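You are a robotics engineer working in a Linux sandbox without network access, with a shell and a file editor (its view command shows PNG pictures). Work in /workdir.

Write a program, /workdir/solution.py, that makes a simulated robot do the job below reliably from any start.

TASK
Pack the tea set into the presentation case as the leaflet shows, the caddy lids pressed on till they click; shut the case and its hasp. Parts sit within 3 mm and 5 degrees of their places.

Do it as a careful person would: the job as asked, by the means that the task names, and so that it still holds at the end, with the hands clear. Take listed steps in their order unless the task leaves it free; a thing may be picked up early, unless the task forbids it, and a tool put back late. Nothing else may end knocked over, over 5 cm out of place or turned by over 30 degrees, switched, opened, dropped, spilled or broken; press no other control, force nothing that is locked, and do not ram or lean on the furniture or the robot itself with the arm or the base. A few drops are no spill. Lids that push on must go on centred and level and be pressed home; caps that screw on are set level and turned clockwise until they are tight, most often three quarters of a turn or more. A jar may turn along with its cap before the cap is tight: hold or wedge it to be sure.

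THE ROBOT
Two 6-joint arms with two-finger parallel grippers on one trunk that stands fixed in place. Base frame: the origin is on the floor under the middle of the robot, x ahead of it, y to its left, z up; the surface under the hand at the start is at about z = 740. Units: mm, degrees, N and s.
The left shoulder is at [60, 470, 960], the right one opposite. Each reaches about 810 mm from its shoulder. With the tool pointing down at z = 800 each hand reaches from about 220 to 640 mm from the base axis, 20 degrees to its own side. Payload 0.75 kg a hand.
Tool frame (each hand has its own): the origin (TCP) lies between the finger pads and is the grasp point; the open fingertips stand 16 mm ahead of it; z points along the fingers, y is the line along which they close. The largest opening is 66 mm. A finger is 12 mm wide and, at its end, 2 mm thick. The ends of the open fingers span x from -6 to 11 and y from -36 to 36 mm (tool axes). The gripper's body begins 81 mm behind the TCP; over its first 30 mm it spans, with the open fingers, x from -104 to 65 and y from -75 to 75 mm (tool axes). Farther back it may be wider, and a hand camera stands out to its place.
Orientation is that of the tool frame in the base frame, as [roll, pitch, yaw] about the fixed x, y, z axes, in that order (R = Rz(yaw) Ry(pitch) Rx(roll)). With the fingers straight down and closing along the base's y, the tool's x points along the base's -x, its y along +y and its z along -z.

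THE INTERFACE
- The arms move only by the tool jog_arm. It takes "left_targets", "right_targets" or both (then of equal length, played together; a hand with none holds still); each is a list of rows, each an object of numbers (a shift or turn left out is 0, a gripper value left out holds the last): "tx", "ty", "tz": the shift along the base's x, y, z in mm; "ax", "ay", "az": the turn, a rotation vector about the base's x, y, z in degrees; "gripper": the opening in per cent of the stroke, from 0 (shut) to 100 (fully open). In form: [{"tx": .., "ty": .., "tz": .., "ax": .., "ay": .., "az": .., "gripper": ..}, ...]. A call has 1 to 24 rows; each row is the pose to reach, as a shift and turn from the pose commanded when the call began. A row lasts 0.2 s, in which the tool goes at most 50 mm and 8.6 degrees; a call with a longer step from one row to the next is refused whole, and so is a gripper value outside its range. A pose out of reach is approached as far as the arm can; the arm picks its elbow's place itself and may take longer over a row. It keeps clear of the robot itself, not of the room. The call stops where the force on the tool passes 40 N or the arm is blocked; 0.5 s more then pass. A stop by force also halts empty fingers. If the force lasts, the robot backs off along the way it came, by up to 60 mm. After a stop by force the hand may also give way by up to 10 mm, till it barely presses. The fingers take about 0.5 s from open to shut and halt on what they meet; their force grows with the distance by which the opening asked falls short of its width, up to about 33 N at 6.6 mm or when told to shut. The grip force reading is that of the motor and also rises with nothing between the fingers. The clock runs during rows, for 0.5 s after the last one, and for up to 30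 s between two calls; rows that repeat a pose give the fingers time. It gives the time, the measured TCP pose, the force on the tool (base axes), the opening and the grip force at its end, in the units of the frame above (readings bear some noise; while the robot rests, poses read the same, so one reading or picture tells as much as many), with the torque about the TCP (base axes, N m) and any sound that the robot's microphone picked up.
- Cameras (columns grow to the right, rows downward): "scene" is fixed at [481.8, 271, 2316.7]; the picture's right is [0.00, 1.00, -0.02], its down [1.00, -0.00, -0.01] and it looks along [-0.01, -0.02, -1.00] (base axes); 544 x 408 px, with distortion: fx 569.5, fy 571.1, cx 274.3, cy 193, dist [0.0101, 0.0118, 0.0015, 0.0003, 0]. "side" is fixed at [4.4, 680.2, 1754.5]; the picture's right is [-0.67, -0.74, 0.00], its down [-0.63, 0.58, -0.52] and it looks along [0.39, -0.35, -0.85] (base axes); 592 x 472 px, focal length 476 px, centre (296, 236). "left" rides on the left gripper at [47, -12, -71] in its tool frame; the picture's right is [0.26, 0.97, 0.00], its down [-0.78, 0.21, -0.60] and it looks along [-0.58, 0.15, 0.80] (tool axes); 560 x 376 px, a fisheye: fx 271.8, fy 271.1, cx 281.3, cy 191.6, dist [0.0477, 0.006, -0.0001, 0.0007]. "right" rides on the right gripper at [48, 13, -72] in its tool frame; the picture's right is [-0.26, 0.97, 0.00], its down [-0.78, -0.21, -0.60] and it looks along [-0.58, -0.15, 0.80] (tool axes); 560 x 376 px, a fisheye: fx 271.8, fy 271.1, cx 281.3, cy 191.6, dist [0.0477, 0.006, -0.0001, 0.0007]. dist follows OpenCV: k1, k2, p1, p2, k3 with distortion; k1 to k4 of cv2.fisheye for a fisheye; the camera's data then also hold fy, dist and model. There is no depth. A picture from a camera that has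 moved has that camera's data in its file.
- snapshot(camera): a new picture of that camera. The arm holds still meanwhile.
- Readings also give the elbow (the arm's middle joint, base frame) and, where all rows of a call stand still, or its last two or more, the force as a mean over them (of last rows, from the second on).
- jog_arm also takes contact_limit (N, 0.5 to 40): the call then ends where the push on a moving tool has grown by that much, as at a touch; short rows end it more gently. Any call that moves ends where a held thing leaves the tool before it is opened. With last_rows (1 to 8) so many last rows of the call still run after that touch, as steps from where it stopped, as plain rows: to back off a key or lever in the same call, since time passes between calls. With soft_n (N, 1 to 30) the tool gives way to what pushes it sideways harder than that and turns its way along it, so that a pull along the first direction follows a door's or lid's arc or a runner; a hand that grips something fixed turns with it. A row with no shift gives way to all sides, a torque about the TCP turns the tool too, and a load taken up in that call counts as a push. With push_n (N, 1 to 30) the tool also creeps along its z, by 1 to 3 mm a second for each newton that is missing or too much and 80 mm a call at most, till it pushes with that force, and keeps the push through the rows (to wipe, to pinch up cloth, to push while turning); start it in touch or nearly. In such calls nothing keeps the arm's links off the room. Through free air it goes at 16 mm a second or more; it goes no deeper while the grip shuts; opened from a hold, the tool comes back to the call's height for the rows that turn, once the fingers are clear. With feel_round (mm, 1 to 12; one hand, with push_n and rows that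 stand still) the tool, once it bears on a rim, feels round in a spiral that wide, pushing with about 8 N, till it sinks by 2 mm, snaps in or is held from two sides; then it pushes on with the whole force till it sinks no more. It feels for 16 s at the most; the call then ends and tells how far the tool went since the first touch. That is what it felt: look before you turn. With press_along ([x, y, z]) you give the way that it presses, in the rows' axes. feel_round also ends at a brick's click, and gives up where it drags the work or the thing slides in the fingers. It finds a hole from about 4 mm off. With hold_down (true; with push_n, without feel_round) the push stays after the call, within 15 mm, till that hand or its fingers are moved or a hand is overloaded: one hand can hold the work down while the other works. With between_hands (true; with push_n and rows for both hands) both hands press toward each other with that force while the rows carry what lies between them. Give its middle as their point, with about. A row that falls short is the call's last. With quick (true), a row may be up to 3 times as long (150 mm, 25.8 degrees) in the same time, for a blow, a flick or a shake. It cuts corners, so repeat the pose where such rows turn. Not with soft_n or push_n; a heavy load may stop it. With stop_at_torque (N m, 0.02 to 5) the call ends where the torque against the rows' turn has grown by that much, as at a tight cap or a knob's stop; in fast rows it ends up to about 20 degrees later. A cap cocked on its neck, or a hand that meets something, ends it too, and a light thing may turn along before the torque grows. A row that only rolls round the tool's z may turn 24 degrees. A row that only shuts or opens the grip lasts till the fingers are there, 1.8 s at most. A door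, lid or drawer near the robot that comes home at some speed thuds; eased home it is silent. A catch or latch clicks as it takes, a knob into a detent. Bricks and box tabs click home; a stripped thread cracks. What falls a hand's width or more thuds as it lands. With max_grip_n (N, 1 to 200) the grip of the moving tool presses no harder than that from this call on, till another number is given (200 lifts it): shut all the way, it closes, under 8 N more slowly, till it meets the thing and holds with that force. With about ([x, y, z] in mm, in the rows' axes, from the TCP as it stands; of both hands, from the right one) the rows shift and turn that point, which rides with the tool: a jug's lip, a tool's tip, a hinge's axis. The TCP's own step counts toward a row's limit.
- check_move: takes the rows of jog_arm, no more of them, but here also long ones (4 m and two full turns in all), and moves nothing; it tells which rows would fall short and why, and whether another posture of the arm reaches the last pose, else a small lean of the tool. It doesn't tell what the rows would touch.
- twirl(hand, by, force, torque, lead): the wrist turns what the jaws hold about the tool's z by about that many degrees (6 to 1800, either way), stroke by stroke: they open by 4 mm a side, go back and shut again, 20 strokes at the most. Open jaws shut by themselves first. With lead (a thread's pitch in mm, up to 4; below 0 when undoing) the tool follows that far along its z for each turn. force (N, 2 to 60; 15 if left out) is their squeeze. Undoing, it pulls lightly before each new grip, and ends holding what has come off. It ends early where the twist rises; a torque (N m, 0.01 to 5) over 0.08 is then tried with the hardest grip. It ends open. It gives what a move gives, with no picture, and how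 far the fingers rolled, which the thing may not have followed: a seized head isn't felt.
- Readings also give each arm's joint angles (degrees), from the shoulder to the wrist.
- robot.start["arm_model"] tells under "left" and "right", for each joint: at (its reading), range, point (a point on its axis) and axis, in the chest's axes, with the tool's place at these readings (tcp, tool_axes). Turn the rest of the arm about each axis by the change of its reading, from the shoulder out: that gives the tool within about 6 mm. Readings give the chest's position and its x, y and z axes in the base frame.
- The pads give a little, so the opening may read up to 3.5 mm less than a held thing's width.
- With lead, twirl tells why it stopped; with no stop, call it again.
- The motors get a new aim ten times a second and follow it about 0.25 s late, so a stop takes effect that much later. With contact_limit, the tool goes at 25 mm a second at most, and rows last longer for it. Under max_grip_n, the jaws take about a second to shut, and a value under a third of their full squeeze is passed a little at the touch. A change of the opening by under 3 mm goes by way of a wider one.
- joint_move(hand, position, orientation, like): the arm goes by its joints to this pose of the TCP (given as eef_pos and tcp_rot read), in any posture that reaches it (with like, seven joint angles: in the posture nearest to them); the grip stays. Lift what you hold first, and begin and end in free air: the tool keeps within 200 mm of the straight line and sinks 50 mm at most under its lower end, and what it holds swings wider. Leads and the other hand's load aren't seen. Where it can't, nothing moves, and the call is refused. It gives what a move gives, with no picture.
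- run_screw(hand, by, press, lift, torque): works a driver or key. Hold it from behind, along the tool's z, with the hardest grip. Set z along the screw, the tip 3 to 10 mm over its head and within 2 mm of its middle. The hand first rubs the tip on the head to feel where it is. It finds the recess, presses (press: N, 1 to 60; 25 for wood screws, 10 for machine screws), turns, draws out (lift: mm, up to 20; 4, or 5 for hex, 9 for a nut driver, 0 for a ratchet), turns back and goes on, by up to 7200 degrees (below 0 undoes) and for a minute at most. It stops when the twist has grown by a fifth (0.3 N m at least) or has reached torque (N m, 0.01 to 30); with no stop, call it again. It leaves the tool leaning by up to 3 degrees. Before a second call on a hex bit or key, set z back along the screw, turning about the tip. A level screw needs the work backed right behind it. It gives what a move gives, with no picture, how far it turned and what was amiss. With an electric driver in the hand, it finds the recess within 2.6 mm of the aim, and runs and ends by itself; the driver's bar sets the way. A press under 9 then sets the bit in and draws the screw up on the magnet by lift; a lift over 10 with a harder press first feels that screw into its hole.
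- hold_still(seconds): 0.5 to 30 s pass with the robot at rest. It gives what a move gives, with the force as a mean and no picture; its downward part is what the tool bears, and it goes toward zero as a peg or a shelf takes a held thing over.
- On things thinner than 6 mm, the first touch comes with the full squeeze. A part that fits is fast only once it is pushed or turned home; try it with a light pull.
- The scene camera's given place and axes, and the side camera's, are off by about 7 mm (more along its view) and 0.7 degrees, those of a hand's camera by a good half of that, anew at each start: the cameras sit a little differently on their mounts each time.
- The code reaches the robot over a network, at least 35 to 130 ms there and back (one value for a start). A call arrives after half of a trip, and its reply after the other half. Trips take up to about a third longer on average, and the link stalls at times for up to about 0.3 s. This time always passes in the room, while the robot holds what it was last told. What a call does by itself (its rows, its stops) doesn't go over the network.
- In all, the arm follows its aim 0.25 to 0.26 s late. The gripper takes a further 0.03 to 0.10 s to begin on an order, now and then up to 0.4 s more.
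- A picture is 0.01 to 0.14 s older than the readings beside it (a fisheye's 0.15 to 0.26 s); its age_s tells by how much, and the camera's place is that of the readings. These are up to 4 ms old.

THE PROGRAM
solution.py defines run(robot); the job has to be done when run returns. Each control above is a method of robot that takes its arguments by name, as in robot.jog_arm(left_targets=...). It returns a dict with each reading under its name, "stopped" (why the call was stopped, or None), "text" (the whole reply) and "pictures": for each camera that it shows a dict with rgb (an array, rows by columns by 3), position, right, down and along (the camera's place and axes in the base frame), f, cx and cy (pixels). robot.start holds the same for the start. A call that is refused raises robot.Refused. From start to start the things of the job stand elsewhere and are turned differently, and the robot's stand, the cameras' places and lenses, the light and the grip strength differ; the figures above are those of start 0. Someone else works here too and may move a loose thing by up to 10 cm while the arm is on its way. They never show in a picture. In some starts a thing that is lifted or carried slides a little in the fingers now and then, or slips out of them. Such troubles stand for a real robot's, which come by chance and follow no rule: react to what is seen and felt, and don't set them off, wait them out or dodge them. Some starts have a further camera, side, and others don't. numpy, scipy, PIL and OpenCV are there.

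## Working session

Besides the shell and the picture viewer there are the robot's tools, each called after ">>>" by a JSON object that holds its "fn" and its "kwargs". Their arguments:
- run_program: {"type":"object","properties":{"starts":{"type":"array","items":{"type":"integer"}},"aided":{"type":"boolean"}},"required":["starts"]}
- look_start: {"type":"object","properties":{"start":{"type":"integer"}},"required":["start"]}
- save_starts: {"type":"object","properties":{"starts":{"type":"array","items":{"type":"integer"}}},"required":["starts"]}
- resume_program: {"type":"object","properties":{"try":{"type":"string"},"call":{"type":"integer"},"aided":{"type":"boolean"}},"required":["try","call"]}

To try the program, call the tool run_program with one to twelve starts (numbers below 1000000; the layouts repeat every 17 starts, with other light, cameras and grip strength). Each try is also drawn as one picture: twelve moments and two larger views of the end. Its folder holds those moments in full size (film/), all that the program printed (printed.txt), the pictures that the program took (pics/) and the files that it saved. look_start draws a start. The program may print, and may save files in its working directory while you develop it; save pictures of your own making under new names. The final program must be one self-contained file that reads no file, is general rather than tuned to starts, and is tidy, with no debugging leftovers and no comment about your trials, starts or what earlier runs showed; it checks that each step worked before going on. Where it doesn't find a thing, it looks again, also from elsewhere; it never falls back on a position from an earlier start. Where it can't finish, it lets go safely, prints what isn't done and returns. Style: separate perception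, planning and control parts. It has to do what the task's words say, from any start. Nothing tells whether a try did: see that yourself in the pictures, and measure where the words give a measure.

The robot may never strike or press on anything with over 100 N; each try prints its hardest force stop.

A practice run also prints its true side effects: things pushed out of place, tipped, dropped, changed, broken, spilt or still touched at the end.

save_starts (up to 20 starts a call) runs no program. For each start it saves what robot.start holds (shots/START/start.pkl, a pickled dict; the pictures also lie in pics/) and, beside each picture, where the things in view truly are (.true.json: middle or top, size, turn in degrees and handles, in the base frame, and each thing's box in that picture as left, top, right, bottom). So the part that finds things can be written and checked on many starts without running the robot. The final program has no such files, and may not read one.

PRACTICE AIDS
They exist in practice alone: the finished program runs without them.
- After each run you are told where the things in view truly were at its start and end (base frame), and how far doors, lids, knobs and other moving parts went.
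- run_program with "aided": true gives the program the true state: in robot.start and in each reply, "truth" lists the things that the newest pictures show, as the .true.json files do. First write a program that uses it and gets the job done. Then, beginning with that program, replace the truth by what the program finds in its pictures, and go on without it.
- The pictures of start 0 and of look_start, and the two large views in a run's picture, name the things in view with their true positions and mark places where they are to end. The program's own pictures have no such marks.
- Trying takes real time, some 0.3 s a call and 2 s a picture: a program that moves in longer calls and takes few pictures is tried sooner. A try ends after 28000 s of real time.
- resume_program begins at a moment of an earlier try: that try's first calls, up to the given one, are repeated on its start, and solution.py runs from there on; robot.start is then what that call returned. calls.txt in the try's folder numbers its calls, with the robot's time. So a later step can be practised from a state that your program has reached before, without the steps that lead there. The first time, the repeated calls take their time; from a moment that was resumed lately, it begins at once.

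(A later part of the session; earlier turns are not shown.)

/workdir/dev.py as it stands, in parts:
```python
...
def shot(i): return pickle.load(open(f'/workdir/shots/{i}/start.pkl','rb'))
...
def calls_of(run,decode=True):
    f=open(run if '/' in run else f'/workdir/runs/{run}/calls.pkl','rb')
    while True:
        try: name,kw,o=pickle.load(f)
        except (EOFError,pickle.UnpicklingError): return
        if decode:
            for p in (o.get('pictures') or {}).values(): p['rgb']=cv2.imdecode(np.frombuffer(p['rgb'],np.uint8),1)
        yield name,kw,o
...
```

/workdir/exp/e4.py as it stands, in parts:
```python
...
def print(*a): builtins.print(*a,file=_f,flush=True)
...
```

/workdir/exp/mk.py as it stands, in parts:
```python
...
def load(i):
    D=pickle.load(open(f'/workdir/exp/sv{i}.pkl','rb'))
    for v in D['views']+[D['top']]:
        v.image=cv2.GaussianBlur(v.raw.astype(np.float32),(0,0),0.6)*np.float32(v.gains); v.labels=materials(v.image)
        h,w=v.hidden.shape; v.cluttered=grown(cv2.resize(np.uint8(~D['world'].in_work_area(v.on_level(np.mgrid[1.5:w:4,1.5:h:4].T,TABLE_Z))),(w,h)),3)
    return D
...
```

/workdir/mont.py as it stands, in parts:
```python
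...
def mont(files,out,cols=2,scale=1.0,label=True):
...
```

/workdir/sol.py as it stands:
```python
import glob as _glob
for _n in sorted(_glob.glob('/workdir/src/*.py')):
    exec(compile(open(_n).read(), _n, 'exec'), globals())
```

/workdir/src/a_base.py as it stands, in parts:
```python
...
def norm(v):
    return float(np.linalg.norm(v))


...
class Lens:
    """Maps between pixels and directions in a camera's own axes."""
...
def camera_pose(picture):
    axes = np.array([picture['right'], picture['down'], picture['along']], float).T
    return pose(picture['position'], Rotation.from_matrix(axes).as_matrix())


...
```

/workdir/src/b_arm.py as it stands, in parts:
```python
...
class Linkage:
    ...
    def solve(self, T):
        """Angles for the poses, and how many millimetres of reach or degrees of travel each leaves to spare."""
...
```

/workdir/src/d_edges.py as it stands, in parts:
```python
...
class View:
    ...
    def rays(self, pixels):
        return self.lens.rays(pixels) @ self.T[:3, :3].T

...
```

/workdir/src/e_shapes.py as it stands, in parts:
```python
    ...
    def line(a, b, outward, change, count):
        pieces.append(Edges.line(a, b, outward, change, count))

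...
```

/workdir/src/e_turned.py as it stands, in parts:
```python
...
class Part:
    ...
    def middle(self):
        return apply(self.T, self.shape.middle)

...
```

```bash
cd /workdir; cat src/k_plan.py; sed -n 11p runs/025_start0/log.txt; cat exp/t2.py; ./py exp/t2.py 025_start0 80 86 | cut -c1-260
```

```text
# ======================================================================
# Planning: room for the arm, routes and viewpoints
# ======================================================================

FULL_GAP = 66.0
FAR = 40.0


class Trouble(Exception):
    """A step did not work out."""


class Lost(Trouble):
    """A part is no longer where it was thought to be."""

    def __init__(self, part, how):
        super().__init__('the %s %s' % (part.shape.name, how))
        self.part = part


def between(a, b, shift_step, turn_step):
    """Poses on the straight way from a to b, without a."""
    d = difference(b, a)
    count = max(1, math.ceil(max(norm(d[:3]) / shift_step, norm(d[3:]) / turn_step)))
    return [moved(a, d * i / count) for i in range(1, count + 1)]


def room_of(points, radii, solids):
    """For each row of balls, the least distance to the solids, up to FAR."""
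    room = np.full(points.shape[:-1], FAR)
    radii = np.broadcast_to(radii, room.shape)
    reach = FAR + radii.max()
    low, high = points.min(1) - reach, points.max(1) + reach
    for solid in solids:
        near = np.flatnonzero(np.all((low < solid.high) & (high > solid.low), 1))
        if len(near):
            room[near] = np.minimum(room[near], solid.distance(apply(solid.to_own, points[near])) - radii[near])
    return room.min(1)


def arm_room(linkage, poses, balls, solids):
    """The room that the arm, and the balls that ride with its tool, have at each pose; far below 0 out of reach."""
    poses = np.reshape(poses, (-1, 4, 4))
    angles, spare = linkage.solve(poses)
    room = np.full(len(poses), -1000.0)
    within = spare > 0
    if within.any():
        elbow, wrist = linkage.frames(angles[within])[:2]
        links = elbow[:, None] + np.linspace(0, 0.85, 6)[:, None] * (wrist - elbow)[:, None]
        hand = balls[:, :3] @ np.swapaxes(poses[within, :3, :3], 1, 2) + poses[within, None, :3, 3]
        room[within] = np.minimum(room_of(links, 45.0, solids), room_of(hand, balls[:, 3], solids))
    return room


def swing(linkage, a, b, pace=(34.0, 6.7)):
    """Poses from a to b, without a, as the joints turn together; they lie at most a pace (mm, degrees) apart."""
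    begin, end = linkage.solve(np.array([a, b]))[0]
    shares = np.linspace(0.0, 1.0, 41)
    poses = linkage.tool(begin + shares[:, None] * (end - begin))
    steps = np.array([difference(second, first) for first, second in zip(poses, poses[1:])])
    paces = np.max([np.linalg.norm(steps[:, :3], axis=1) / pace[0], np.linalg.norm(steps[:, 3:], axis=1) / pace[1],
                    np.full(40, np.abs(end - begin).max() / 40 / 8.0) + 1e-6], 0)
    total = np.r_[0.0, np.cumsum(paces)]
    shares = np.interp(np.linspace(0.0, total[-1], math.ceil(total[-1]) + 1)[1:], total, shares)
    return list(linkage.tool(begin + shares[:, None] * (end - begin)))


def raised(linkage, T, level, pull):
    """The pose lifted to the level and drawn toward the shoulder, by more where it would be out of reach."""
    inward = -bearing(linkage.azimuth(T[:3, 3]))
    for more in range(0, 200, 15):
        via = shifted(T, UP * max(level - T[2, 3], 0.0) + inward * (pull + more))
        if linkage.solve(via)[1] > 0.5:
            return via
    return T


def plan_route(linkage, start, goal, balls, solids, margin=12.0):
    """The lowest way between two poses that keeps the margin, or as much of it as its ends allow; or None."""
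    end_room = arm_room(linkage, [start, goal], balls, solids)
    if end_room[1] < -100:
        return None
    end_room[0] = max(end_room[0], -100)
    lowest = min(start[2, 3], goal[2, 3])
    options = [(lift, pulls) for lift in (0, 20, 45, 70, 100, 140, 190, 250, 310)
               for pulls in ((0, 0), (70, 70), (0, 110), (110, 0), (160, 160))]
    for lift, pulls in sorted(options, key=lambda option: option[0] + 0.6 * sum(option[1])):
        first, second = (raised(linkage, T, lowest + lift, pull) if lift or pull else T
                         for T, pull in zip((start, goal), pulls))
        legs = [between(start, first, 15.0, 6.0), swing(linkage, first, second, (25.0, 8.0)), between(second, goal, 15.0, 6.0)]
        poses = np.array([T for leg in legs for T in leg])
        from_ends = np.array([np.linalg.norm(poses[:, :3, 3] - T[:3, 3], axis=1) for T in (start, goal)])
        needed = np.minimum(margin, np.min(end_room[:, None] + 0.15 * from_ends, 0) - 1.0)
        room = arm_room(linkage, poses, balls, solids)
        if end_room[0] <= -100:
            room[from_ends[0] < 20.0] = FAR
        if np.all(room > np.maximum(needed, -50.0)):
            return [first] * (2 if first is not start else 0) + swing(linkage, first, second) + [second, goal] * (second is not goal)
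    return None


def sight_quality(world, blank, cameras, points):
    """How well each camera pose shows each point (0 to 1); blank is a view that tells which pixels are hidden."""
    eyes = cameras[:, :3, 3]
    offsets = points - eyes[:, None]
    distance = np.linalg.norm(offsets, axis=-1)
    free = sample(blank.inset, blank.lens.project(offsets @ cameras[:, :3, :3]), 0.0)
    quality = np.clip(free * distance / blank.lens.f[0] / 35.0, 0, 1) * np.clip(330.0 / distance, 0, 1) ** 2
    quality *= np.clip((-offsets[..., 2] / distance - 0.5) / 0.2, 0, 1)
    return quality * ~world.behind_case(eyes, points)


def viewpoints(linkage):
    """Poses of the tool from which its camera looks down at the table."""
    poses = [pose(linkage.shoulder * vec(1, 1, 0) + distance * bearing(azimuth) + height * UP,
                  tool_axes(azimuth, lean, roll))
             for distance, lean in ((240, -8), (310, 0), (380, 0), (450, 0), (520, 5), (590, 15))
             for azimuth in range(-75, 76, 10) for height in (930.0, 1000.0) for roll in (0, -55, 55)]
    return np.array([T for T in poses if T[0, 3] > 220])


def close_viewpoints(linkage, spot):
    """Poses of the tool from which its camera has a close view of the spot."""
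    return np.array([pose(spot, tool_axes(linkage.azimuth(spot) + skew, lean)) @ pose(vec(25.0, 0.0, -110.0))
                     for skew in range(-120, 121, 30) for lean in (0, 20, 40, 55)])
   call 84 jog_arm {'stopped': 'stopped in row 5 (right hand): the arm was blocked (upper arm on something outside); the commanded pose is now the measured one', 'hardest press of base, trunk or arm so far': '37 N'}
from mk import *
C=[c for c in calls_of(sys.argv[1],False) if c[0]!='note']
for i in range(int(sys.argv[2]),int(sys.argv[3])+1):
    name,kw,o=C[i]
    if name!='jog_arm':
        print(i,name,[(t['name'],t['centre'],t['tilt']) for t in o.get('truth') or [] if t['name'] in sys.argv[4:]]); continue
    side='left' if 'left_targets' in kw else 'right'; rows=kw[side+'_targets']
    print(i,side,len(rows),{k:v for k,v in kw.items() if 'targets' not in k},np.round([rows[-1][k] for k in ROW_KEYS],1),'->',o[side+'_eef_pos'],o[side+'_finger_gap'],o[side+'_finger_force'],o[side+'_force'],o['time_s'],o['stopped'] or '',o.get('heard',''))
    if o['stopped']: print(np.round([[r[k] for k in ROW_KEYS] for r in rows],0)); print([(t['name'],t['centre'],t['tilt']) for t in o.get('truth') or [] if t['name'] in sys.argv[4:]])
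80 snapshot []
81 left 18 {} [ 86.4 327.9  27.6  -1.    2.   16.2] -> [316.7, 551.6, 958.6] 63.8 0.1 [-5.0, -2.8, -0.3] 205.6  
82 right 11 {} [  9.9   2.1 -35.8   0.7   1.2 -55.7] -> [340.0, -334.2, 928.8] 65.9 0.1 [0.4, -0.1, 3.2] 208.5  
83 snapshot []
84 right 7 {} [155.9 -11.6   4.8   0.3  -0.4  -9.5] -> [412.8, -331.3, 936.8] 65.9 0.1 [4.3, 1.0, 2.2] 210.2 stopped in row 5 (right hand): the arm was blocked (upper arm on something outside); the commanded pose is now the measured one 
[[ 34.   4.   7.   0.  -0.  -2.]
 [ 65.   3.   9.   0.  -0.  -4.]
 [ 96.   1.  10.   0.  -0.  -6.]
 [126.  -4.   8.   0.  -0.  -8.]
 [156. -12.   5.   0.  -0.  -9.]
 [156. -12.   5.   0.  -0.  -9.]
 [156. -12.   5.   0.  -0.  -9.]]
[]
85 right 1 {} [0. 0. 0. 0. 0. 0.] -> [412.6, -331.2, 936.8] 65.9 0.1 [2.2, 1.0, 1.3] 211.1  
86 right 12 {} [-86.7  23.2  21.4  -1.7  -0.4  65. ] -> [328.8, -308.9, 957.2] 65.9 0.1 [7.2, 3.8, -0.8] 214.1  
```

```bash
cd /workdir; cat exp/mk.py | head -40; cat exp/ck.py; cat > exp/t9.py <<'E'
from mk import *
C=[c for c in calls_of(sys.argv[1],False) if c[0]!='note']
for i in range(int(sys.argv[2]),int(sys.argv[3])+1):
    name,kw,o=C[i]
    if name=='jog_arm': print(i,o['right_eef_pos'],o['right_elbow'],o['right_joint angles'])
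E
./py exp/t9.py 025_start0 80 86; grep -l "blocked" runs/*/log.txt; grep -h "blocked" runs/*/log.txt | cut -c1-200 | head
```

```text
from dev import *
from sol import *
RUNS={int(os.path.basename(r).split('start')[1]):os.path.basename(r) for r in glob.glob('/workdir/runs/01[123]_start*')}
def truth_of(run):
    d={}
    for n,k,o in calls_of(run,False):
        for t in o.get('truth') or []: d[(t['name'],tuple(t['centre']))]=t
    return list(d.values())
def load(i):
    D=pickle.load(open(f'/workdir/exp/sv{i}.pkl','rb'))
    for v in D['views']+[D['top']]:
        v.image=cv2.GaussianBlur(v.raw.astype(np.float32),(0,0),0.6)*np.float32(v.gains); v.labels=materials(v.image)
        h,w=v.hidden.shape; v.cluttered=grown(cv2.resize(np.uint8(~D['world'].in_work_area(v.on_level(np.mgrid[1.5:w:4,1.5:h:4].T,TABLE_Z))),(w,h)),3)
    return D
class Fake:
    def __init__(s,start): s.start=start
    def snapshot(s,**k): return s.o
if __name__=='__main__':
  for i in range(17):
    it=(c for c in calls_of(RUNS[i]) if c[0]!='note'); robot=Fake(next(it)[2]); rig=Rig(robot); views=[]
    rig.world.survey_from_above(rig.eyes.overhead(robot.start['pictures']['scene']))
    for n,k,o in it:
        robot.o=o
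        if n=='jog_arm': rig.arms['right_targets' in k].take(o)
        elif k['camera']=='scene': top=rig.eyes.find_landmarks()
        else: views.append(rig.eyes.look(rig.arms[k['camera']=='right']))
    a=[v.astray for v in views if v.astray]
    for v in views: rig.eyes.relocate(v)
    if a: print('astray',a)
    top.place(rig.calibration.mount('scene'))
    print(i,len(views),' '.join('%d/%d'%tuple(np.sum(list(v.support.values()),0)) if v.support else '-' for v in views))
    for v in views+[top]:
        v.gains=(v.image/np.maximum(cv2.GaussianBlur(v.raw.astype(np.float32),(0,0),0.6),1e-6))[200,280]; del v.image, v.labels
    pickle.dump(dict(world=rig.world,views=views,top=top,truth=truth_of(RUNS[i])),open(f'exp/sv{i}.pkl','wb'))
def rig_of(i):
    D=load(i); rig=Rig(Fake(next(calls_of(RUNS[i]))[2])); W=D['world']; rig.world=W; rig.calibration=W.calibration; rig.eyes.world=W; rig.eyes.calibration=W.calibration
    for a in rig.arms: a.calibration=W.calibration; a.angles=a.linkage.solve(rig.parking_pose(a))[0]
    S={s.name:s for s in TEA_SET}; W.parts=[Part(S[n],T,1.0) for n,T in pickle.load(open(f'/workdir/exp/parts{i}.pkl','rb'))]
    return rig,D
def survey_of(run,upto):
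"job, views = at(RUN, checkpoint, upto): the job at a checkpoint, with the later calls' readings and looks taken in"
from mk import *
import sol, gzip
sol.say=lambda *a:None
np.set_printoptions(precision=1,suppress=True,linewidth=200)
class L(pickle.Unpickler):
    def persistent_load(s,k):
        if k[0]=='robot': return s.robot
        if k[0]=='g': return getattr(sol,k[1])
        return next(x for x in (TEA_SET if k[0]=='s' else PLACES) if x.name==k[1])
def job_at(run,n,robot=None):
    l=L(gzip.open(f'/workdir/runs/{run}/ck{n}.pkl','rb')); l.robot=robot or Fake(None); job=l.load()
    for p in job.world.parts: p.tries=getattr(p,'tries',0)
    return job
def at(run,n,upto,base=0):
    robot=Fake(None); job=job_at(run,n,robot); rig=job.rig; views=[]; top=None
    it=(c for c in calls_of(run,False) if c[0]!='note'); next(it)
    for i,(name,k,o) in enumerate(it,1+base):
        if i<=n: continue
        if i>upto: break
        if name=='snapshot': o['pictures']={c:dict(p,rgb=cv2.imdecode(np.frombuffer(p['rgb'],np.uint8),1)) for c,p in o['pictures'].items()}
        robot.o=o
        if name=='jog_arm': rig.arms['right_targets' in k].take(o)
        elif k['camera']=='scene': top=rig.eyes.find_landmarks()
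        elif k['camera'] in SIDES: v=rig.eyes.look(rig.arms[k['camera']=='right']); v.n=i; v.truth=o.get('truth'); views.append(v)
    for v in views: rig.eyes.relocate(v)
    return job,views,top
81 [329.2, -337.3, 963.8] [72.9, -464.2, 1263.1] [26.4, -8.0, 0.0, 117.9, -0.3, 69.8, 0.3]
82 [340.0, -334.2, 928.8] [98.7, -450.0, 1264.0] [25.8, -3.2, 0.0, 119.8, 0.2, 63.3, 55.6]
84 [412.8, -331.3, 936.8] [152.2, -433.8, 1248.7] [21.3, 7.7, 0.0, 104.4, 0.3, 67.4, 55.0]
85 [412.6, -331.2, 936.8] [152.4, -434.5, 1250.2] [21.3, 7.7, 0.0, 104.4, 0.3, 67.4, 55.0]
86 [328.8, -308.9, 957.2] [89.6, -451.1, 1261.8] [30.9, -5.0, 0.0, 115.9, 0.0, 69.1, -0.1]
runs/005_start0/log.txt
runs/005_start5/log.txt
runs/006_start5/log.txt
runs/025_start0/log.txt
go right [ 300. -600. 1060.] 6.0 stopped in row 14 (right hand): the arm was blocked (forearm on something outside); the commanded pose is now the measured one err [ 10.9 126.5  -6.5   0.7   0.6   1.6
go right [ 300. -600. 1060.] 91.1 stopped in row 15 (right hand): the arm was blocked; the commanded pose is now the measured one err [ 26.4 112.8 -31.1   2.3  -6.8  -4.2] F [1.7, -0.4, 1.3] gap 65.9 
go right [ 300. -600. 1060.] 5.9 stopped in row 12 (right hand): the arm was blocked (hand on something outside); the commanded pose is now the measured one err [ 4.9 79.6  2.5  1.5 -0.2 12.1] F [-3.1
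go right [ 300. -600. 1060.] 6.0 stopped in row 12 (right hand): the arm was blocked (hand on something outside); the commanded pose is now the measured one err [ 3.  78.3  1.2  1.4 -0.1  9.2] F [-6.2
   call 84 jog_arm {'stopped': 'stopped in row 5 (right hand): the arm was blocked (upper arm on something outside); the commanded pose is now the measured one', 'hardest press of base, trunk or arm s
```

View /workdir/start0/pics/000_scene.png

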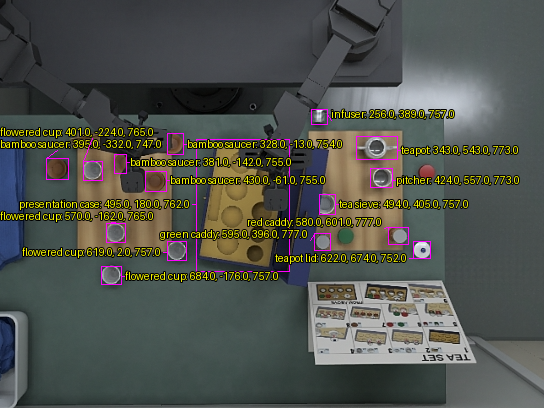

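View /workdir/start0/pics/000_side.png

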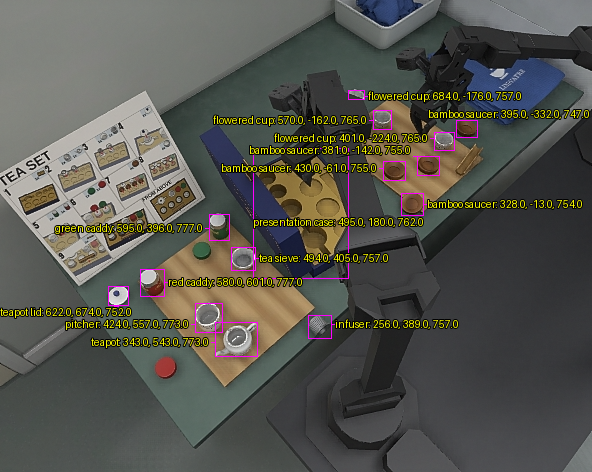

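```bash
cd /workdir; ls runs/025_start0/ | grep -v '^ck' ; ls runs/025_start0/film; python3 -c "
from PIL import Image; import glob
for f in sorted(glob.glob('runs/025_start0/film/*'))[:3]: print(f, Image.open(f).size)"; cat runs/025_start0/printed.txt | tail -5; cat mont.py
```

```text
calls.pkl
calls.txt
film
film.png
log.txt
pics
printed.txt
solution.py
00_0s.png
01_39s.png
02_92s.png
03_165s.png
04_226s.png
05_314s.png
06_469s.png
07_628s.png
08_821s.png
09_1015s.png
10_1186s.png
11_1322s.png
runs/025_start0/film/00_0s.png (640, 400)
runs/025_start0/film/01_39s.png (640, 400)
runs/025_start0/film/02_92s.png (640, 400)
turning the case toward the robot: the green caddy is not where it was
turning the case toward the robot: the right arm was held up on its way
DONE
calls 707 cpu 166 case [471.3 179.1] -87.01138008380755 missing []
import sys,cv2,numpy as np
def mont(files,out,cols=2,scale=1.0,label=True):
    ims=[]
    for f in files:
        im=cv2.imread(f) if isinstance(f,str) else f
        im=cv2.resize(im,None,fx=scale,fy=scale,interpolation=cv2.INTER_CUBIC if scale>1 else cv2.INTER_AREA)
        if label and isinstance(f,str): cv2.putText(im,f.split('/')[-1][:-4],(4,14),0,0.5,(0,255,255),1)
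        ims.append(im)
    h=max(i.shape[0] for i in ims); w=max(i.shape[1] for i in ims)
    rows=(len(ims)+cols-1)//cols
    M=np.zeros((rows*h,cols*w,3),np.uint8)
    for k,i in enumerate(ims): M[k//cols*h:k//cols*h+i.shape[0],k%cols*w:k%cols*w+i.shape[1]]=i
    cv2.imwrite(out,M)
if __name__=='__main__':
    mont(sys.argv[4:],sys.argv[1],int(sys.argv[2]),float(sys.argv[3]))
```

View /workdir/runs/025_start0/film.png

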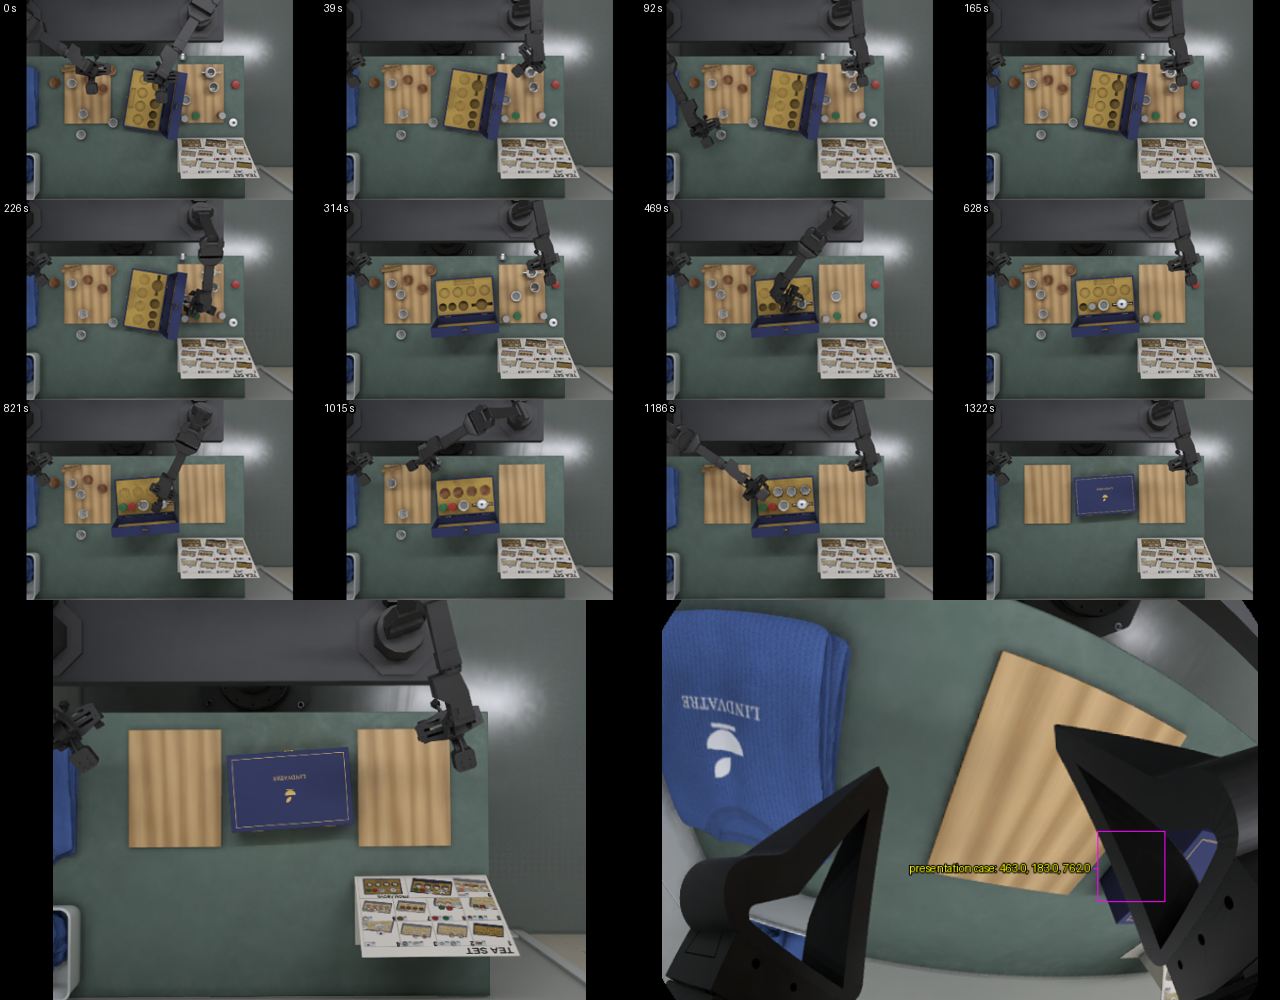

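```bash
cd /workdir; cat dev.py | head -50; cat > exp/el.py <<'E'
from mk import *
mid={}
for i in range(17):
    D=pickle.load(open(f'/workdir/exp/sv{i}.pkl','rb')); mid[i]=D['world'].middle[:2]; del D
print({i:m.round().tolist() for i,m in mid.items()})
P=[]
for r in sorted(glob.glob('/workdir/runs/*_start*')):
    s=int(r.split('start')[1])%17
    if mid[s][1]<90 or not os.path.exists(r+'/calls.pkl'): continue
    try:
        for n,k,o in calls_of(os.path.basename(r),False):
            if n=='jog_arm' and 'right_elbow' in o:
                e=np.array(o['right_elbow'])-np.r_[mid[s],0]
                P.append(np.r_[e,bool(o['stopped'] and 'blocked' in o['stopped'])])
                if P[-1][3]: print(r[-11:],e.round(),(np.array(o['right_eef_pos'])-np.r_[mid[s],0]).round(),o['right_tcp_rot'],o['stopped'][:90])
    except Exception as e: print(r,e)
P=np.unique(np.round(P),axis=0); P=P[P[:,1]<-585]
np.set_printoptions(suppress=True); print(P[np.argsort(P[:,0])])
E
./py exp/el.py
```

```text
import sys,glob,json,pickle,os
def load_src(*names):
    g={}
    for n in names or sorted(glob.glob('/workdir/src/*.py')):
        exec(compile(open(n).read(),n,'exec'),g)
    return g
def shot(i): return pickle.load(open(f'/workdir/shots/{i}/start.pkl','rb'))
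def shot_truth(i):
    d={}
    for f in glob.glob(f'/workdir/shots/{i}/pics/*.true.json'):
        for t in json.load(open(f))['things']: d[(t['name'],tuple(t['centre']))]=t
    return list(d.values())
import numpy as np, cv2
np.set_printoptions(suppress=True,precision=2,linewidth=200)
def log_of(run): return pickle.load(open(f'/workdir/runs/{run}/log.pkl','rb'))
def ortho(g,pic,T,F,xr,yr,z,s=3):
    xs=np.arange(xr[0],xr[1],1/s); ys=np.arange(yr[1],yr[0],-1/s)
    X,Y=np.meshgrid(xs,ys); P=np.stack([X,Y,0*X+z],-1)
    uv=g['Lens'](pic).project(g['apply'](g['inverse'](T)@F,P)).astype(np.float32)
    return cv2.remap(np.ascontiguousarray(pic['rgb'][...,::-1]),uv[...,0],uv[...,1],cv2.INTER_CUBIC)
def grid(im,xr,yr,s,step=20,col=(255,255,255)):
    o=im.copy()
    for x in range(int(np.ceil(xr[0]/step))*step,int(xr[1]),step):
        u=int(round((x-xr[0])*s)); cv2.line(o,(u,0),(u,o.shape[0]),col,1); cv2.putText(im,str(x),(u+1,10),0,0.35,(0,255,255))
    for y in range(int(np.ceil(yr[0]/step))*step,int(yr[1]),step):
        v=int(round((yr[1]-y)*s)); cv2.line(o,(0,v),(o.shape[1],v),col,1); cv2.putText(im,str(y),(1,v-1),0,0.35,(0,255,255))
    return cv2.addWeighted(im,0.8,o,0.2,0)
PAL=np.array([[0,0,0],[70,100,60],[200,200,200],[120,170,220],[0,220,255],[0,120,140],[30,70,160],[60,0,255],[0,90,255],[0,255,0],[0,150,90],[160,30,30],[255,150,60]],np.uint8)
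def cal_of(g,run):
    D=pickle.load(open(f'/workdir/exp/cal_{run}.pkl','rb'))
    for r in D['views']:
        r['view']=g['View'](r['pic'],r['T'],r['G']); r['view'].hidden=r['hidden']
    return D
def gaze(g,v,p,half,n=240,up=(0,0,1)):
    "pinhole crop looking at p; returns image and projector"
    z=g['unit'](p-v.eye); x=np.cross(z,up); x=g['unit'](x if np.linalg.norm(x)>.05 else np.cross(z,[1,0,0])); y=np.cross(z,x); d=np.linalg.norm(p-v.eye)
    s=(np.arange(n)+.5)/n*2*half-half; P=p+s[None,:,None]*x+s[:,None,None]*y
    uv=v.project(P).astype(np.float32); im=cv2.remap(np.ascontiguousarray(v.raw[...,::-1]),uv[...,0],uv[...,1],cv2.INTER_CUBIC)
    def pr(Q):
        q=Q-v.eye; q=q*(d/(q@z))[...,None]; return np.stack([(q@x+half)/2/half*n-.5,(q@y+half)/2/half*n-.5],-1)
    return im,pr
def calls_of(run,decode=True):
    f=open(run if '/' in run else f'/workdir/runs/{run}/calls.pkl','rb')
    while True:
        try: name,kw,o=pickle.load(f)
        except (EOFError,pickle.UnpicklingError): return
        if decode:
            for p in (o.get('pictures') or {}).values(): p['rgb']=cv2.imdecode(np.frombuffer(p['rgb'],np.uint8),1)
        yield name,kw,o
class Replay:
{0: [462.0, 140.0], 1: [444.0, 34.0], 2: [464.0, 70.0], 3: [504.0, 10.0], 4: [506.0, 12.0], 5: [452.0, 130.0], 6: [504.0, 122.0], 7: [462.0, 32.0], 8: [466.0, 12.0], 9: [472.0, -30.0], 10: [458.0, 80.0], 11: [468.0, 66.0], 12: [502.0, -26.0], 13: [466.0, 68.0], 14: [456.0, -26.0], 15: [498.0, 226.0], 16: [458.0, -148.0]}
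/025_start0 [-310. -574. 1249.] [ -49. -471.  937.] [179.4, 0.1, 146.1] stopped in row 5 (right hand): the arm was blocked (upper arm on something outside); the c
[[-438. -590. 1265.    0.]
 [-437. -590. 1268.    0.]
 [-437. -588. 1264.    0.]
 [-436. -592. 1265.    0.]
 [-436. -588. 1266.    0.]
 [-436. -587. 1264.    0.]
 [-435. -590. 1268.    0.]
 [-435. -589. 1267.    0.]
 [-435. -588. 1264.    0.]
 [-434. -588. 1266.    0.]
 [-434. -586. 1265.    0.]
 [-433. -588. 1267.    0.]
 [-433. -587. 1265.    0.]
 [-433. -587. 1266.    0.]
 [-433. -586. 1264.    0.]
 [-433. -586. 1266.    0.]
 [-432. -590. 1267.    0.]
 [-432. -589. 1263.    0.]
 [-432. -589. 1266.    0.]
 [-432. -588. 1266.    0.]
 [-432. -588. 1267.    0.]
 [-432. -587. 1265.    0.]
 [-431. -587. 1266.    0.]
 [-431. -587. 1267.    0.]
 [-431. -586. 1262.    0.]
 [-431. -586. 1264.    0.]
 [-431. -586. 1265.    0.]
 [-431. -586. 1266.    0.]
 [-430. -588. 1265.    0.]
 [-430. -586. 1264.    0.]
 [-429. -586. 1266.    0.]
 [-428. -587. 1264.    0.]
 [-427. -588. 1266.    0.]
 [-427. -586. 1267.    0.]
 [-424. -586. 1265.    0.]
 [-395. -607. 1268.    0.]
 [-393. -659. 1262.    0.]
 [-392. -660. 1261.    0.]
 [-391. -657. 1258.    0.]
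 [-391. -608. 1265.    0.]
 [-391. -607. 1267.    0.]
 [-391. -603. 1264.    0.]
 [-390. -605. 1269.    0.]
 [-390. -604. 1265.    0.]
 [-389. -604. 1263.    0.]
 [-389. -602. 1265.    0.]
 [-389. -601. 1269.    0.]
 [-388. -604. 1266.    0.]
 [-387. -604. 1265.    0.]
 [-387. -602. 1263.    0.]
 [-387. -602. 1267.    0.]
 [-387. -601. 1265.    0.]
 [-387. -599. 1267.    0.]
 [-386. -657. 1261.    0.]
 [-386. -606. 1265.    0.]
 [-386. -603. 1266.    0.]
 [-386. -603. 1268.    0.]
 [-386. -602. 1265.    0.]
 [-386. -600. 1266.    0.]
 [-385. -603. 1266.    0.]
 [-385. -601. 1265.    0.]
 [-385. -600. 1265.    0.]
 [-385. -598. 1268.    0.]
 [-384. -602. 1262.    0.]
 [-384. -602. 1268.    0.]
 [-384. -601. 1264.    0.]
 [-384. -601. 1266.    0.]
 [-384. -600. 1263.    0.]
 [-383. -603. 1263.    0.]
 [-383. -600. 1265.    0.]
 [-383. -597. 1265.    0.]
 [-382. -601. 1263.    0.]
 [-382. -601. 1265.    0.]
 [-382. -595. 1265.    0.]
 [-382. -595. 1266.    0.]
 [-379. -594. 1263.    0.]
 [-378. -594. 1263.    0.]
 [-378. -594. 1264.    0.]
 [-378. -592. 1266.    0.]
 [-378. -589. 1263.    0.]
 [-377. -594. 1262.    0.]
 [-377. -593. 1265.    0.]
 [-376. -594. 1263.    0.]
 [-376. -594. 1265.    0.]
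 [-376. -593. 1263.    0.]
 [-375. -595. 1266.    0.]
 [-375. -594. 1263.    0.]
 [-375. -593. 1265.    0.]
 [-375. -592. 1263.    0.]
 [-374. -594. 1264.    0.]
 [-374. -594. 1266.    0.]
 [-374. -592. 1263.    0.]
 [-374. -592. 1264.    0.]
 [-374. -592. 1266.    0.]
 [-374. -591. 1263.    0.]
 [-373. -595. 1263.    0.]
 [-373. -594. 1263.    0.]
 [-373. -593. 1265.    0.]
 [-373. -592. 1261.    0.]
 [-372. -593. 1264.    0.]
 [-372. -592. 1264.    0.]
 [-372. -592. 1266.    0.]
 [-372. -591. 1262.    0.]
 [-372. -591. 1263.    0.]
 [-372. -591. 1266.    0.]
 [-372. -590. 1266.    0.]
 [-370. -591. 1265.    0.]
 [-369. -592. 1261.    0.]
 [-363. -591. 1260.    0.]
 [-363. -590. 1264.    0.]
 [-311. -609. 1226.    0.]]
```

```bash
cd /workdir; ls shots/*/pics/*side.png; python3 - <<'E'
import json,glob
for f in sorted(glob.glob('/workdir/shots/*/pics/000_s*.json')):
    if 'true' in f: continue
    j=json.load(open(f)); print(f.split('/')[3],f.split('_')[-1],[round(x) for x in j['position']],j['along'])
E
```

```text
shots/0/pics/000_side.png
shots/1/pics/000_side.png
shots/10/pics/000_side.png
shots/11/pics/000_side.png
shots/12/pics/000_side.png
shots/13/pics/000_side.png
shots/14/pics/000_side.png
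shots/15/pics/000_side.png
shots/16/pics/000_side.png
shots/2/pics/000_side.png
shots/3/pics/000_side.png
shots/4/pics/000_side.png
shots/5/pics/000_side.png
shots/6/pics/000_side.png
shots/7/pics/000_side.png
shots/8/pics/000_side.png
shots/9/pics/000_side.png
0 scene.json [482, 271, 2317] [-0.0095, -0.0226, -0.9997]
0 side.json [4, 680, 1754] [0.3852, -0.3522, -0.853]
1 scene.json [-39, 166, 2222] [0.3158, -0.0577, -0.9471]
1 side.json [237, 948, 1418] [0.1976, -0.7399, -0.6431]
10 scene.json [128, 242, 1918] [0.2824, -0.0972, -0.9543]
10 side.json [-347, 996, 2274] [0.4108, -0.4492, -0.7934]
11 scene.json [0, 160, 2238] [0.2873, -0.0461, -0.9567]
11 side.json [849, -507, 1627] [-0.3322, 0.5014, -0.7989]
12 scene.json [193, 25, 2282] [0.1832, -0.0275, -0.9827]
12 side.json [734, 623, 1681] [-0.2318, -0.5024, -0.833]
13 scene.json [30, -49, 2197] [0.2977, 0.0647, -0.9525]
13 side.json [128, -604, 1567] [0.297, 0.5849, -0.7548]
14 scene.json [349, -196, 1910] [0.0775, 0.1504, -0.9856]
14 side.json [-78, 387, 1695] [0.4262, -0.3419, -0.8375]
15 scene.json [739, 316, 1923] [-0.2131, -0.0774, -0.974]
15 side.json [325, 901, 1685] [0.173, -0.5277, -0.8316]
16 scene.json [310, 71, 2271] [0.1032, -0.0958, -0.99]
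16 side.json [-415, 732, 2207] [0.483, -0.4311, -0.7621]
2 scene.json [620, 161, 2323] [-0.1035, -0.015, -0.9945]
2 side.json [-668, 1585, 2291] [0.4944, -0.6085, -0.6207]
3 scene.json [266, 309, 1879] [0.2245, -0.1747, -0.9587]
3 side.json [487, 1030, 1853] [-0.0168, -0.6514, -0.7585]
4 scene.json [551, -139, 1972] [-0.0117, 0.2168, -0.9761]
4 side.json [53, 557, 1762] [0.3851, -0.351, -0.8535]
5 scene.json [704, 276, 1918] [-0.2141, -0.0549, -0.9753]
5 side.json [-59, 881, 1969] [0.3755, -0.4727, -0.7972]
6 scene.json [236, 123, 1963] [0.1827, 0.0145, -0.9831]
6 side.json [9, 907, 1458] [0.4748, -0.6441, -0.5997]
7 scene.json [32, 229, 2225] [0.3169, -0.1015, -0.943]
7 side.json [-650, 1040, 1935] [0.6235, -0.5135, -0.5895]
8 scene.json [302, -466, 2185] [0.126, 0.3192, -0.9393]
8 side.json [-1175, 708, 2334] [0.7037, -0.2915, -0.648]
9 scene.json [73, 162, 2249] [0.2287, -0.1124, -0.967]
9 side.json [235, 677, 1666] [0.1952, -0.5522, -0.8105]
```

```bash
cd /workdir; python3 mont.py v/a.png 2 1.0 shots/1/pics/000_side.png shots/2/pics/000_side.png shots/6/pics/000_side.png shots/7/pics/000_side.png
```

```text
(no output)
```

View /workdir/v/a.png

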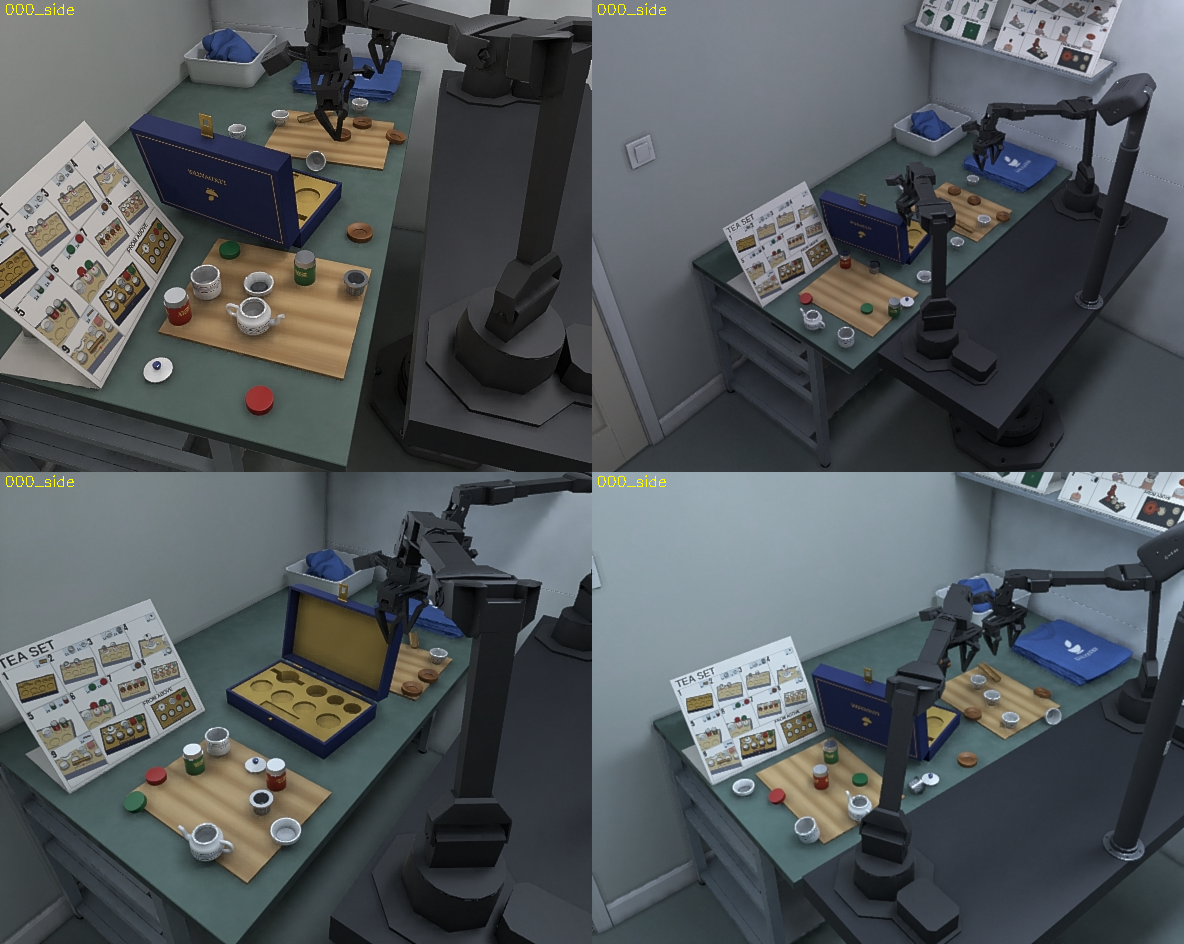

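```bash
cd /workdir; python3 - <<'E'
import cv2,numpy as np
from mont import mont
ims=[]
for i in (2,7,8,10,16,5):
    im=cv2.imread(f'shots/{i}/pics/000_side.png'); im=cv2.resize(im[:150,292:],None,fx=2,fy=2,interpolation=cv2.INTER_CUBIC)
    for x in range(300,592,20): cv2.line(im,((x-292)*2,0),((x-292)*2,5),(0,255,255)); cv2.putText(im,str(x),((x-292)*2-10,15),0,0.3,(0,255,255))
    for y in range(20,150,20): cv2.line(im,(0,y*2),(5,y*2),(0,255,255)); cv2.putText(im,str(y),(6,y*2+3),0,0.3,(0,255,255))
    cv2.putText(im,str(i),(30,290),0,0.6,(0,0,255)); ims.append(im)
mont(ims,'v/a.png',2)
E
```

```text
(no output)
```

View /workdir/v/a.png

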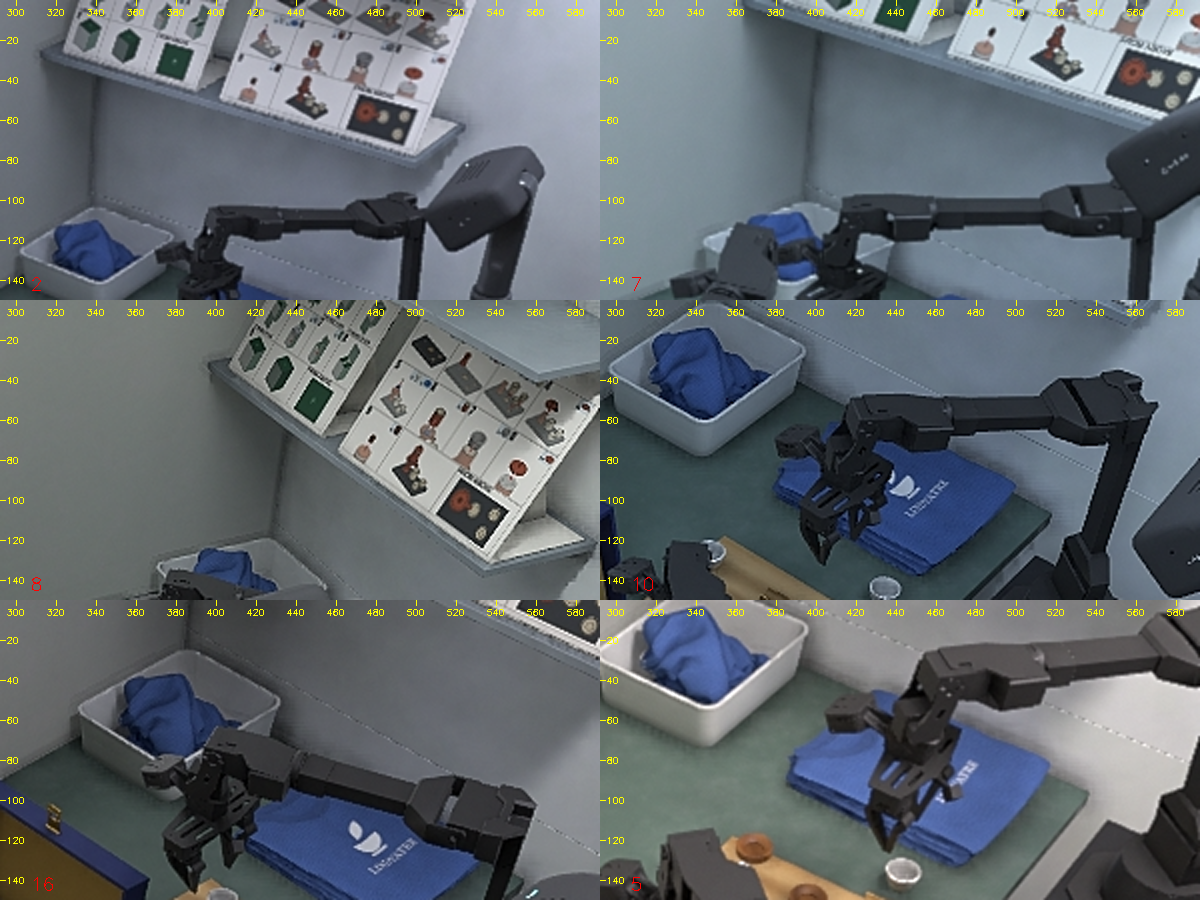

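```bash
cd /workdir; cat > exp/t9.py <<'E'
from mk import *
mid={2:(464,70),8:(466,12),7:(462,32),16:(458,-148)}
def ray(i,px):
    p=shot(i)['pictures']['side']; T=camera_pose(p)
    return T[:3,3]-np.r_[mid[i],0], T[:3,:3]@Lens(p).rays(np.array(px,float))
def tri(rs):
    A=sum(np.eye(3)-np.outer(d,d) for o,d in rs); b=sum((np.eye(3)-np.outer(d,d))@o for o,d in rs); x=np.linalg.solve(A,b)
    return x.round(),[round(norm(np.cross(x-o,d))) for o,d in rs]
print(tri([ray(2,(500,83)),ray(8,(535,138))]))
print(tri([ray(2,(313,28.5)),ray(8,(395.5,35))]))
print(tri([ray(2,(525,65)),ray(8,(590,123))]))
for i,px in [(2,(500,83)),(8,(535,138)),(2,(313,28.5)),(8,(395.5,35)),(7,(370,0)),(7,(560,62)),(16,(517,0)),(16,(591,40))]:
    o,d=ray(i,px); print(i,[(o+d*(z-o[2])/d[2]).round().tolist() for z in (1240,1280,1320)])
E
./py exp/t9.py
```

```text
(array([-329., -651., 1263.]), [2, 2])
(array([ 514., -629., 1267.]), [4, 4])
(array([-330., -864., 1264.]), [2, 2])
2 [[-309.0, -703.0, 1240.0], [-340.0, -618.0, 1280.0], [-372.0, -534.0, 1320.0]]
8 [[-304.0, -678.0, 1240.0], [-352.0, -627.0, 1280.0], [-401.0, -577.0, 1320.0]]
2 [[566.0, -696.0, 1240.0], [501.0, -612.0, 1280.0], [437.0, -528.0, 1320.0]]
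8 [[560.0, -658.0, 1240.0], [479.0, -608.0, 1280.0], [399.0, -559.0, 1320.0]]
7 [[567.0, -723.0, 1240.0], [470.0, -624.0, 1280.0], [374.0, -524.0, 1320.0]]
7 [[-208.0, -719.0, 1240.0], [-260.0, -620.0, 1280.0], [-312.0, -520.0, 1320.0]]
16 [[-25.0, -717.0, 1240.0], [-60.0, -651.0, 1280.0], [-95.0, -585.0, 1320.0]]
16 [[-274.0, -697.0, 1240.0], [-299.0, -631.0, 1280.0], [-324.0, -566.0, 1320.0]]
```

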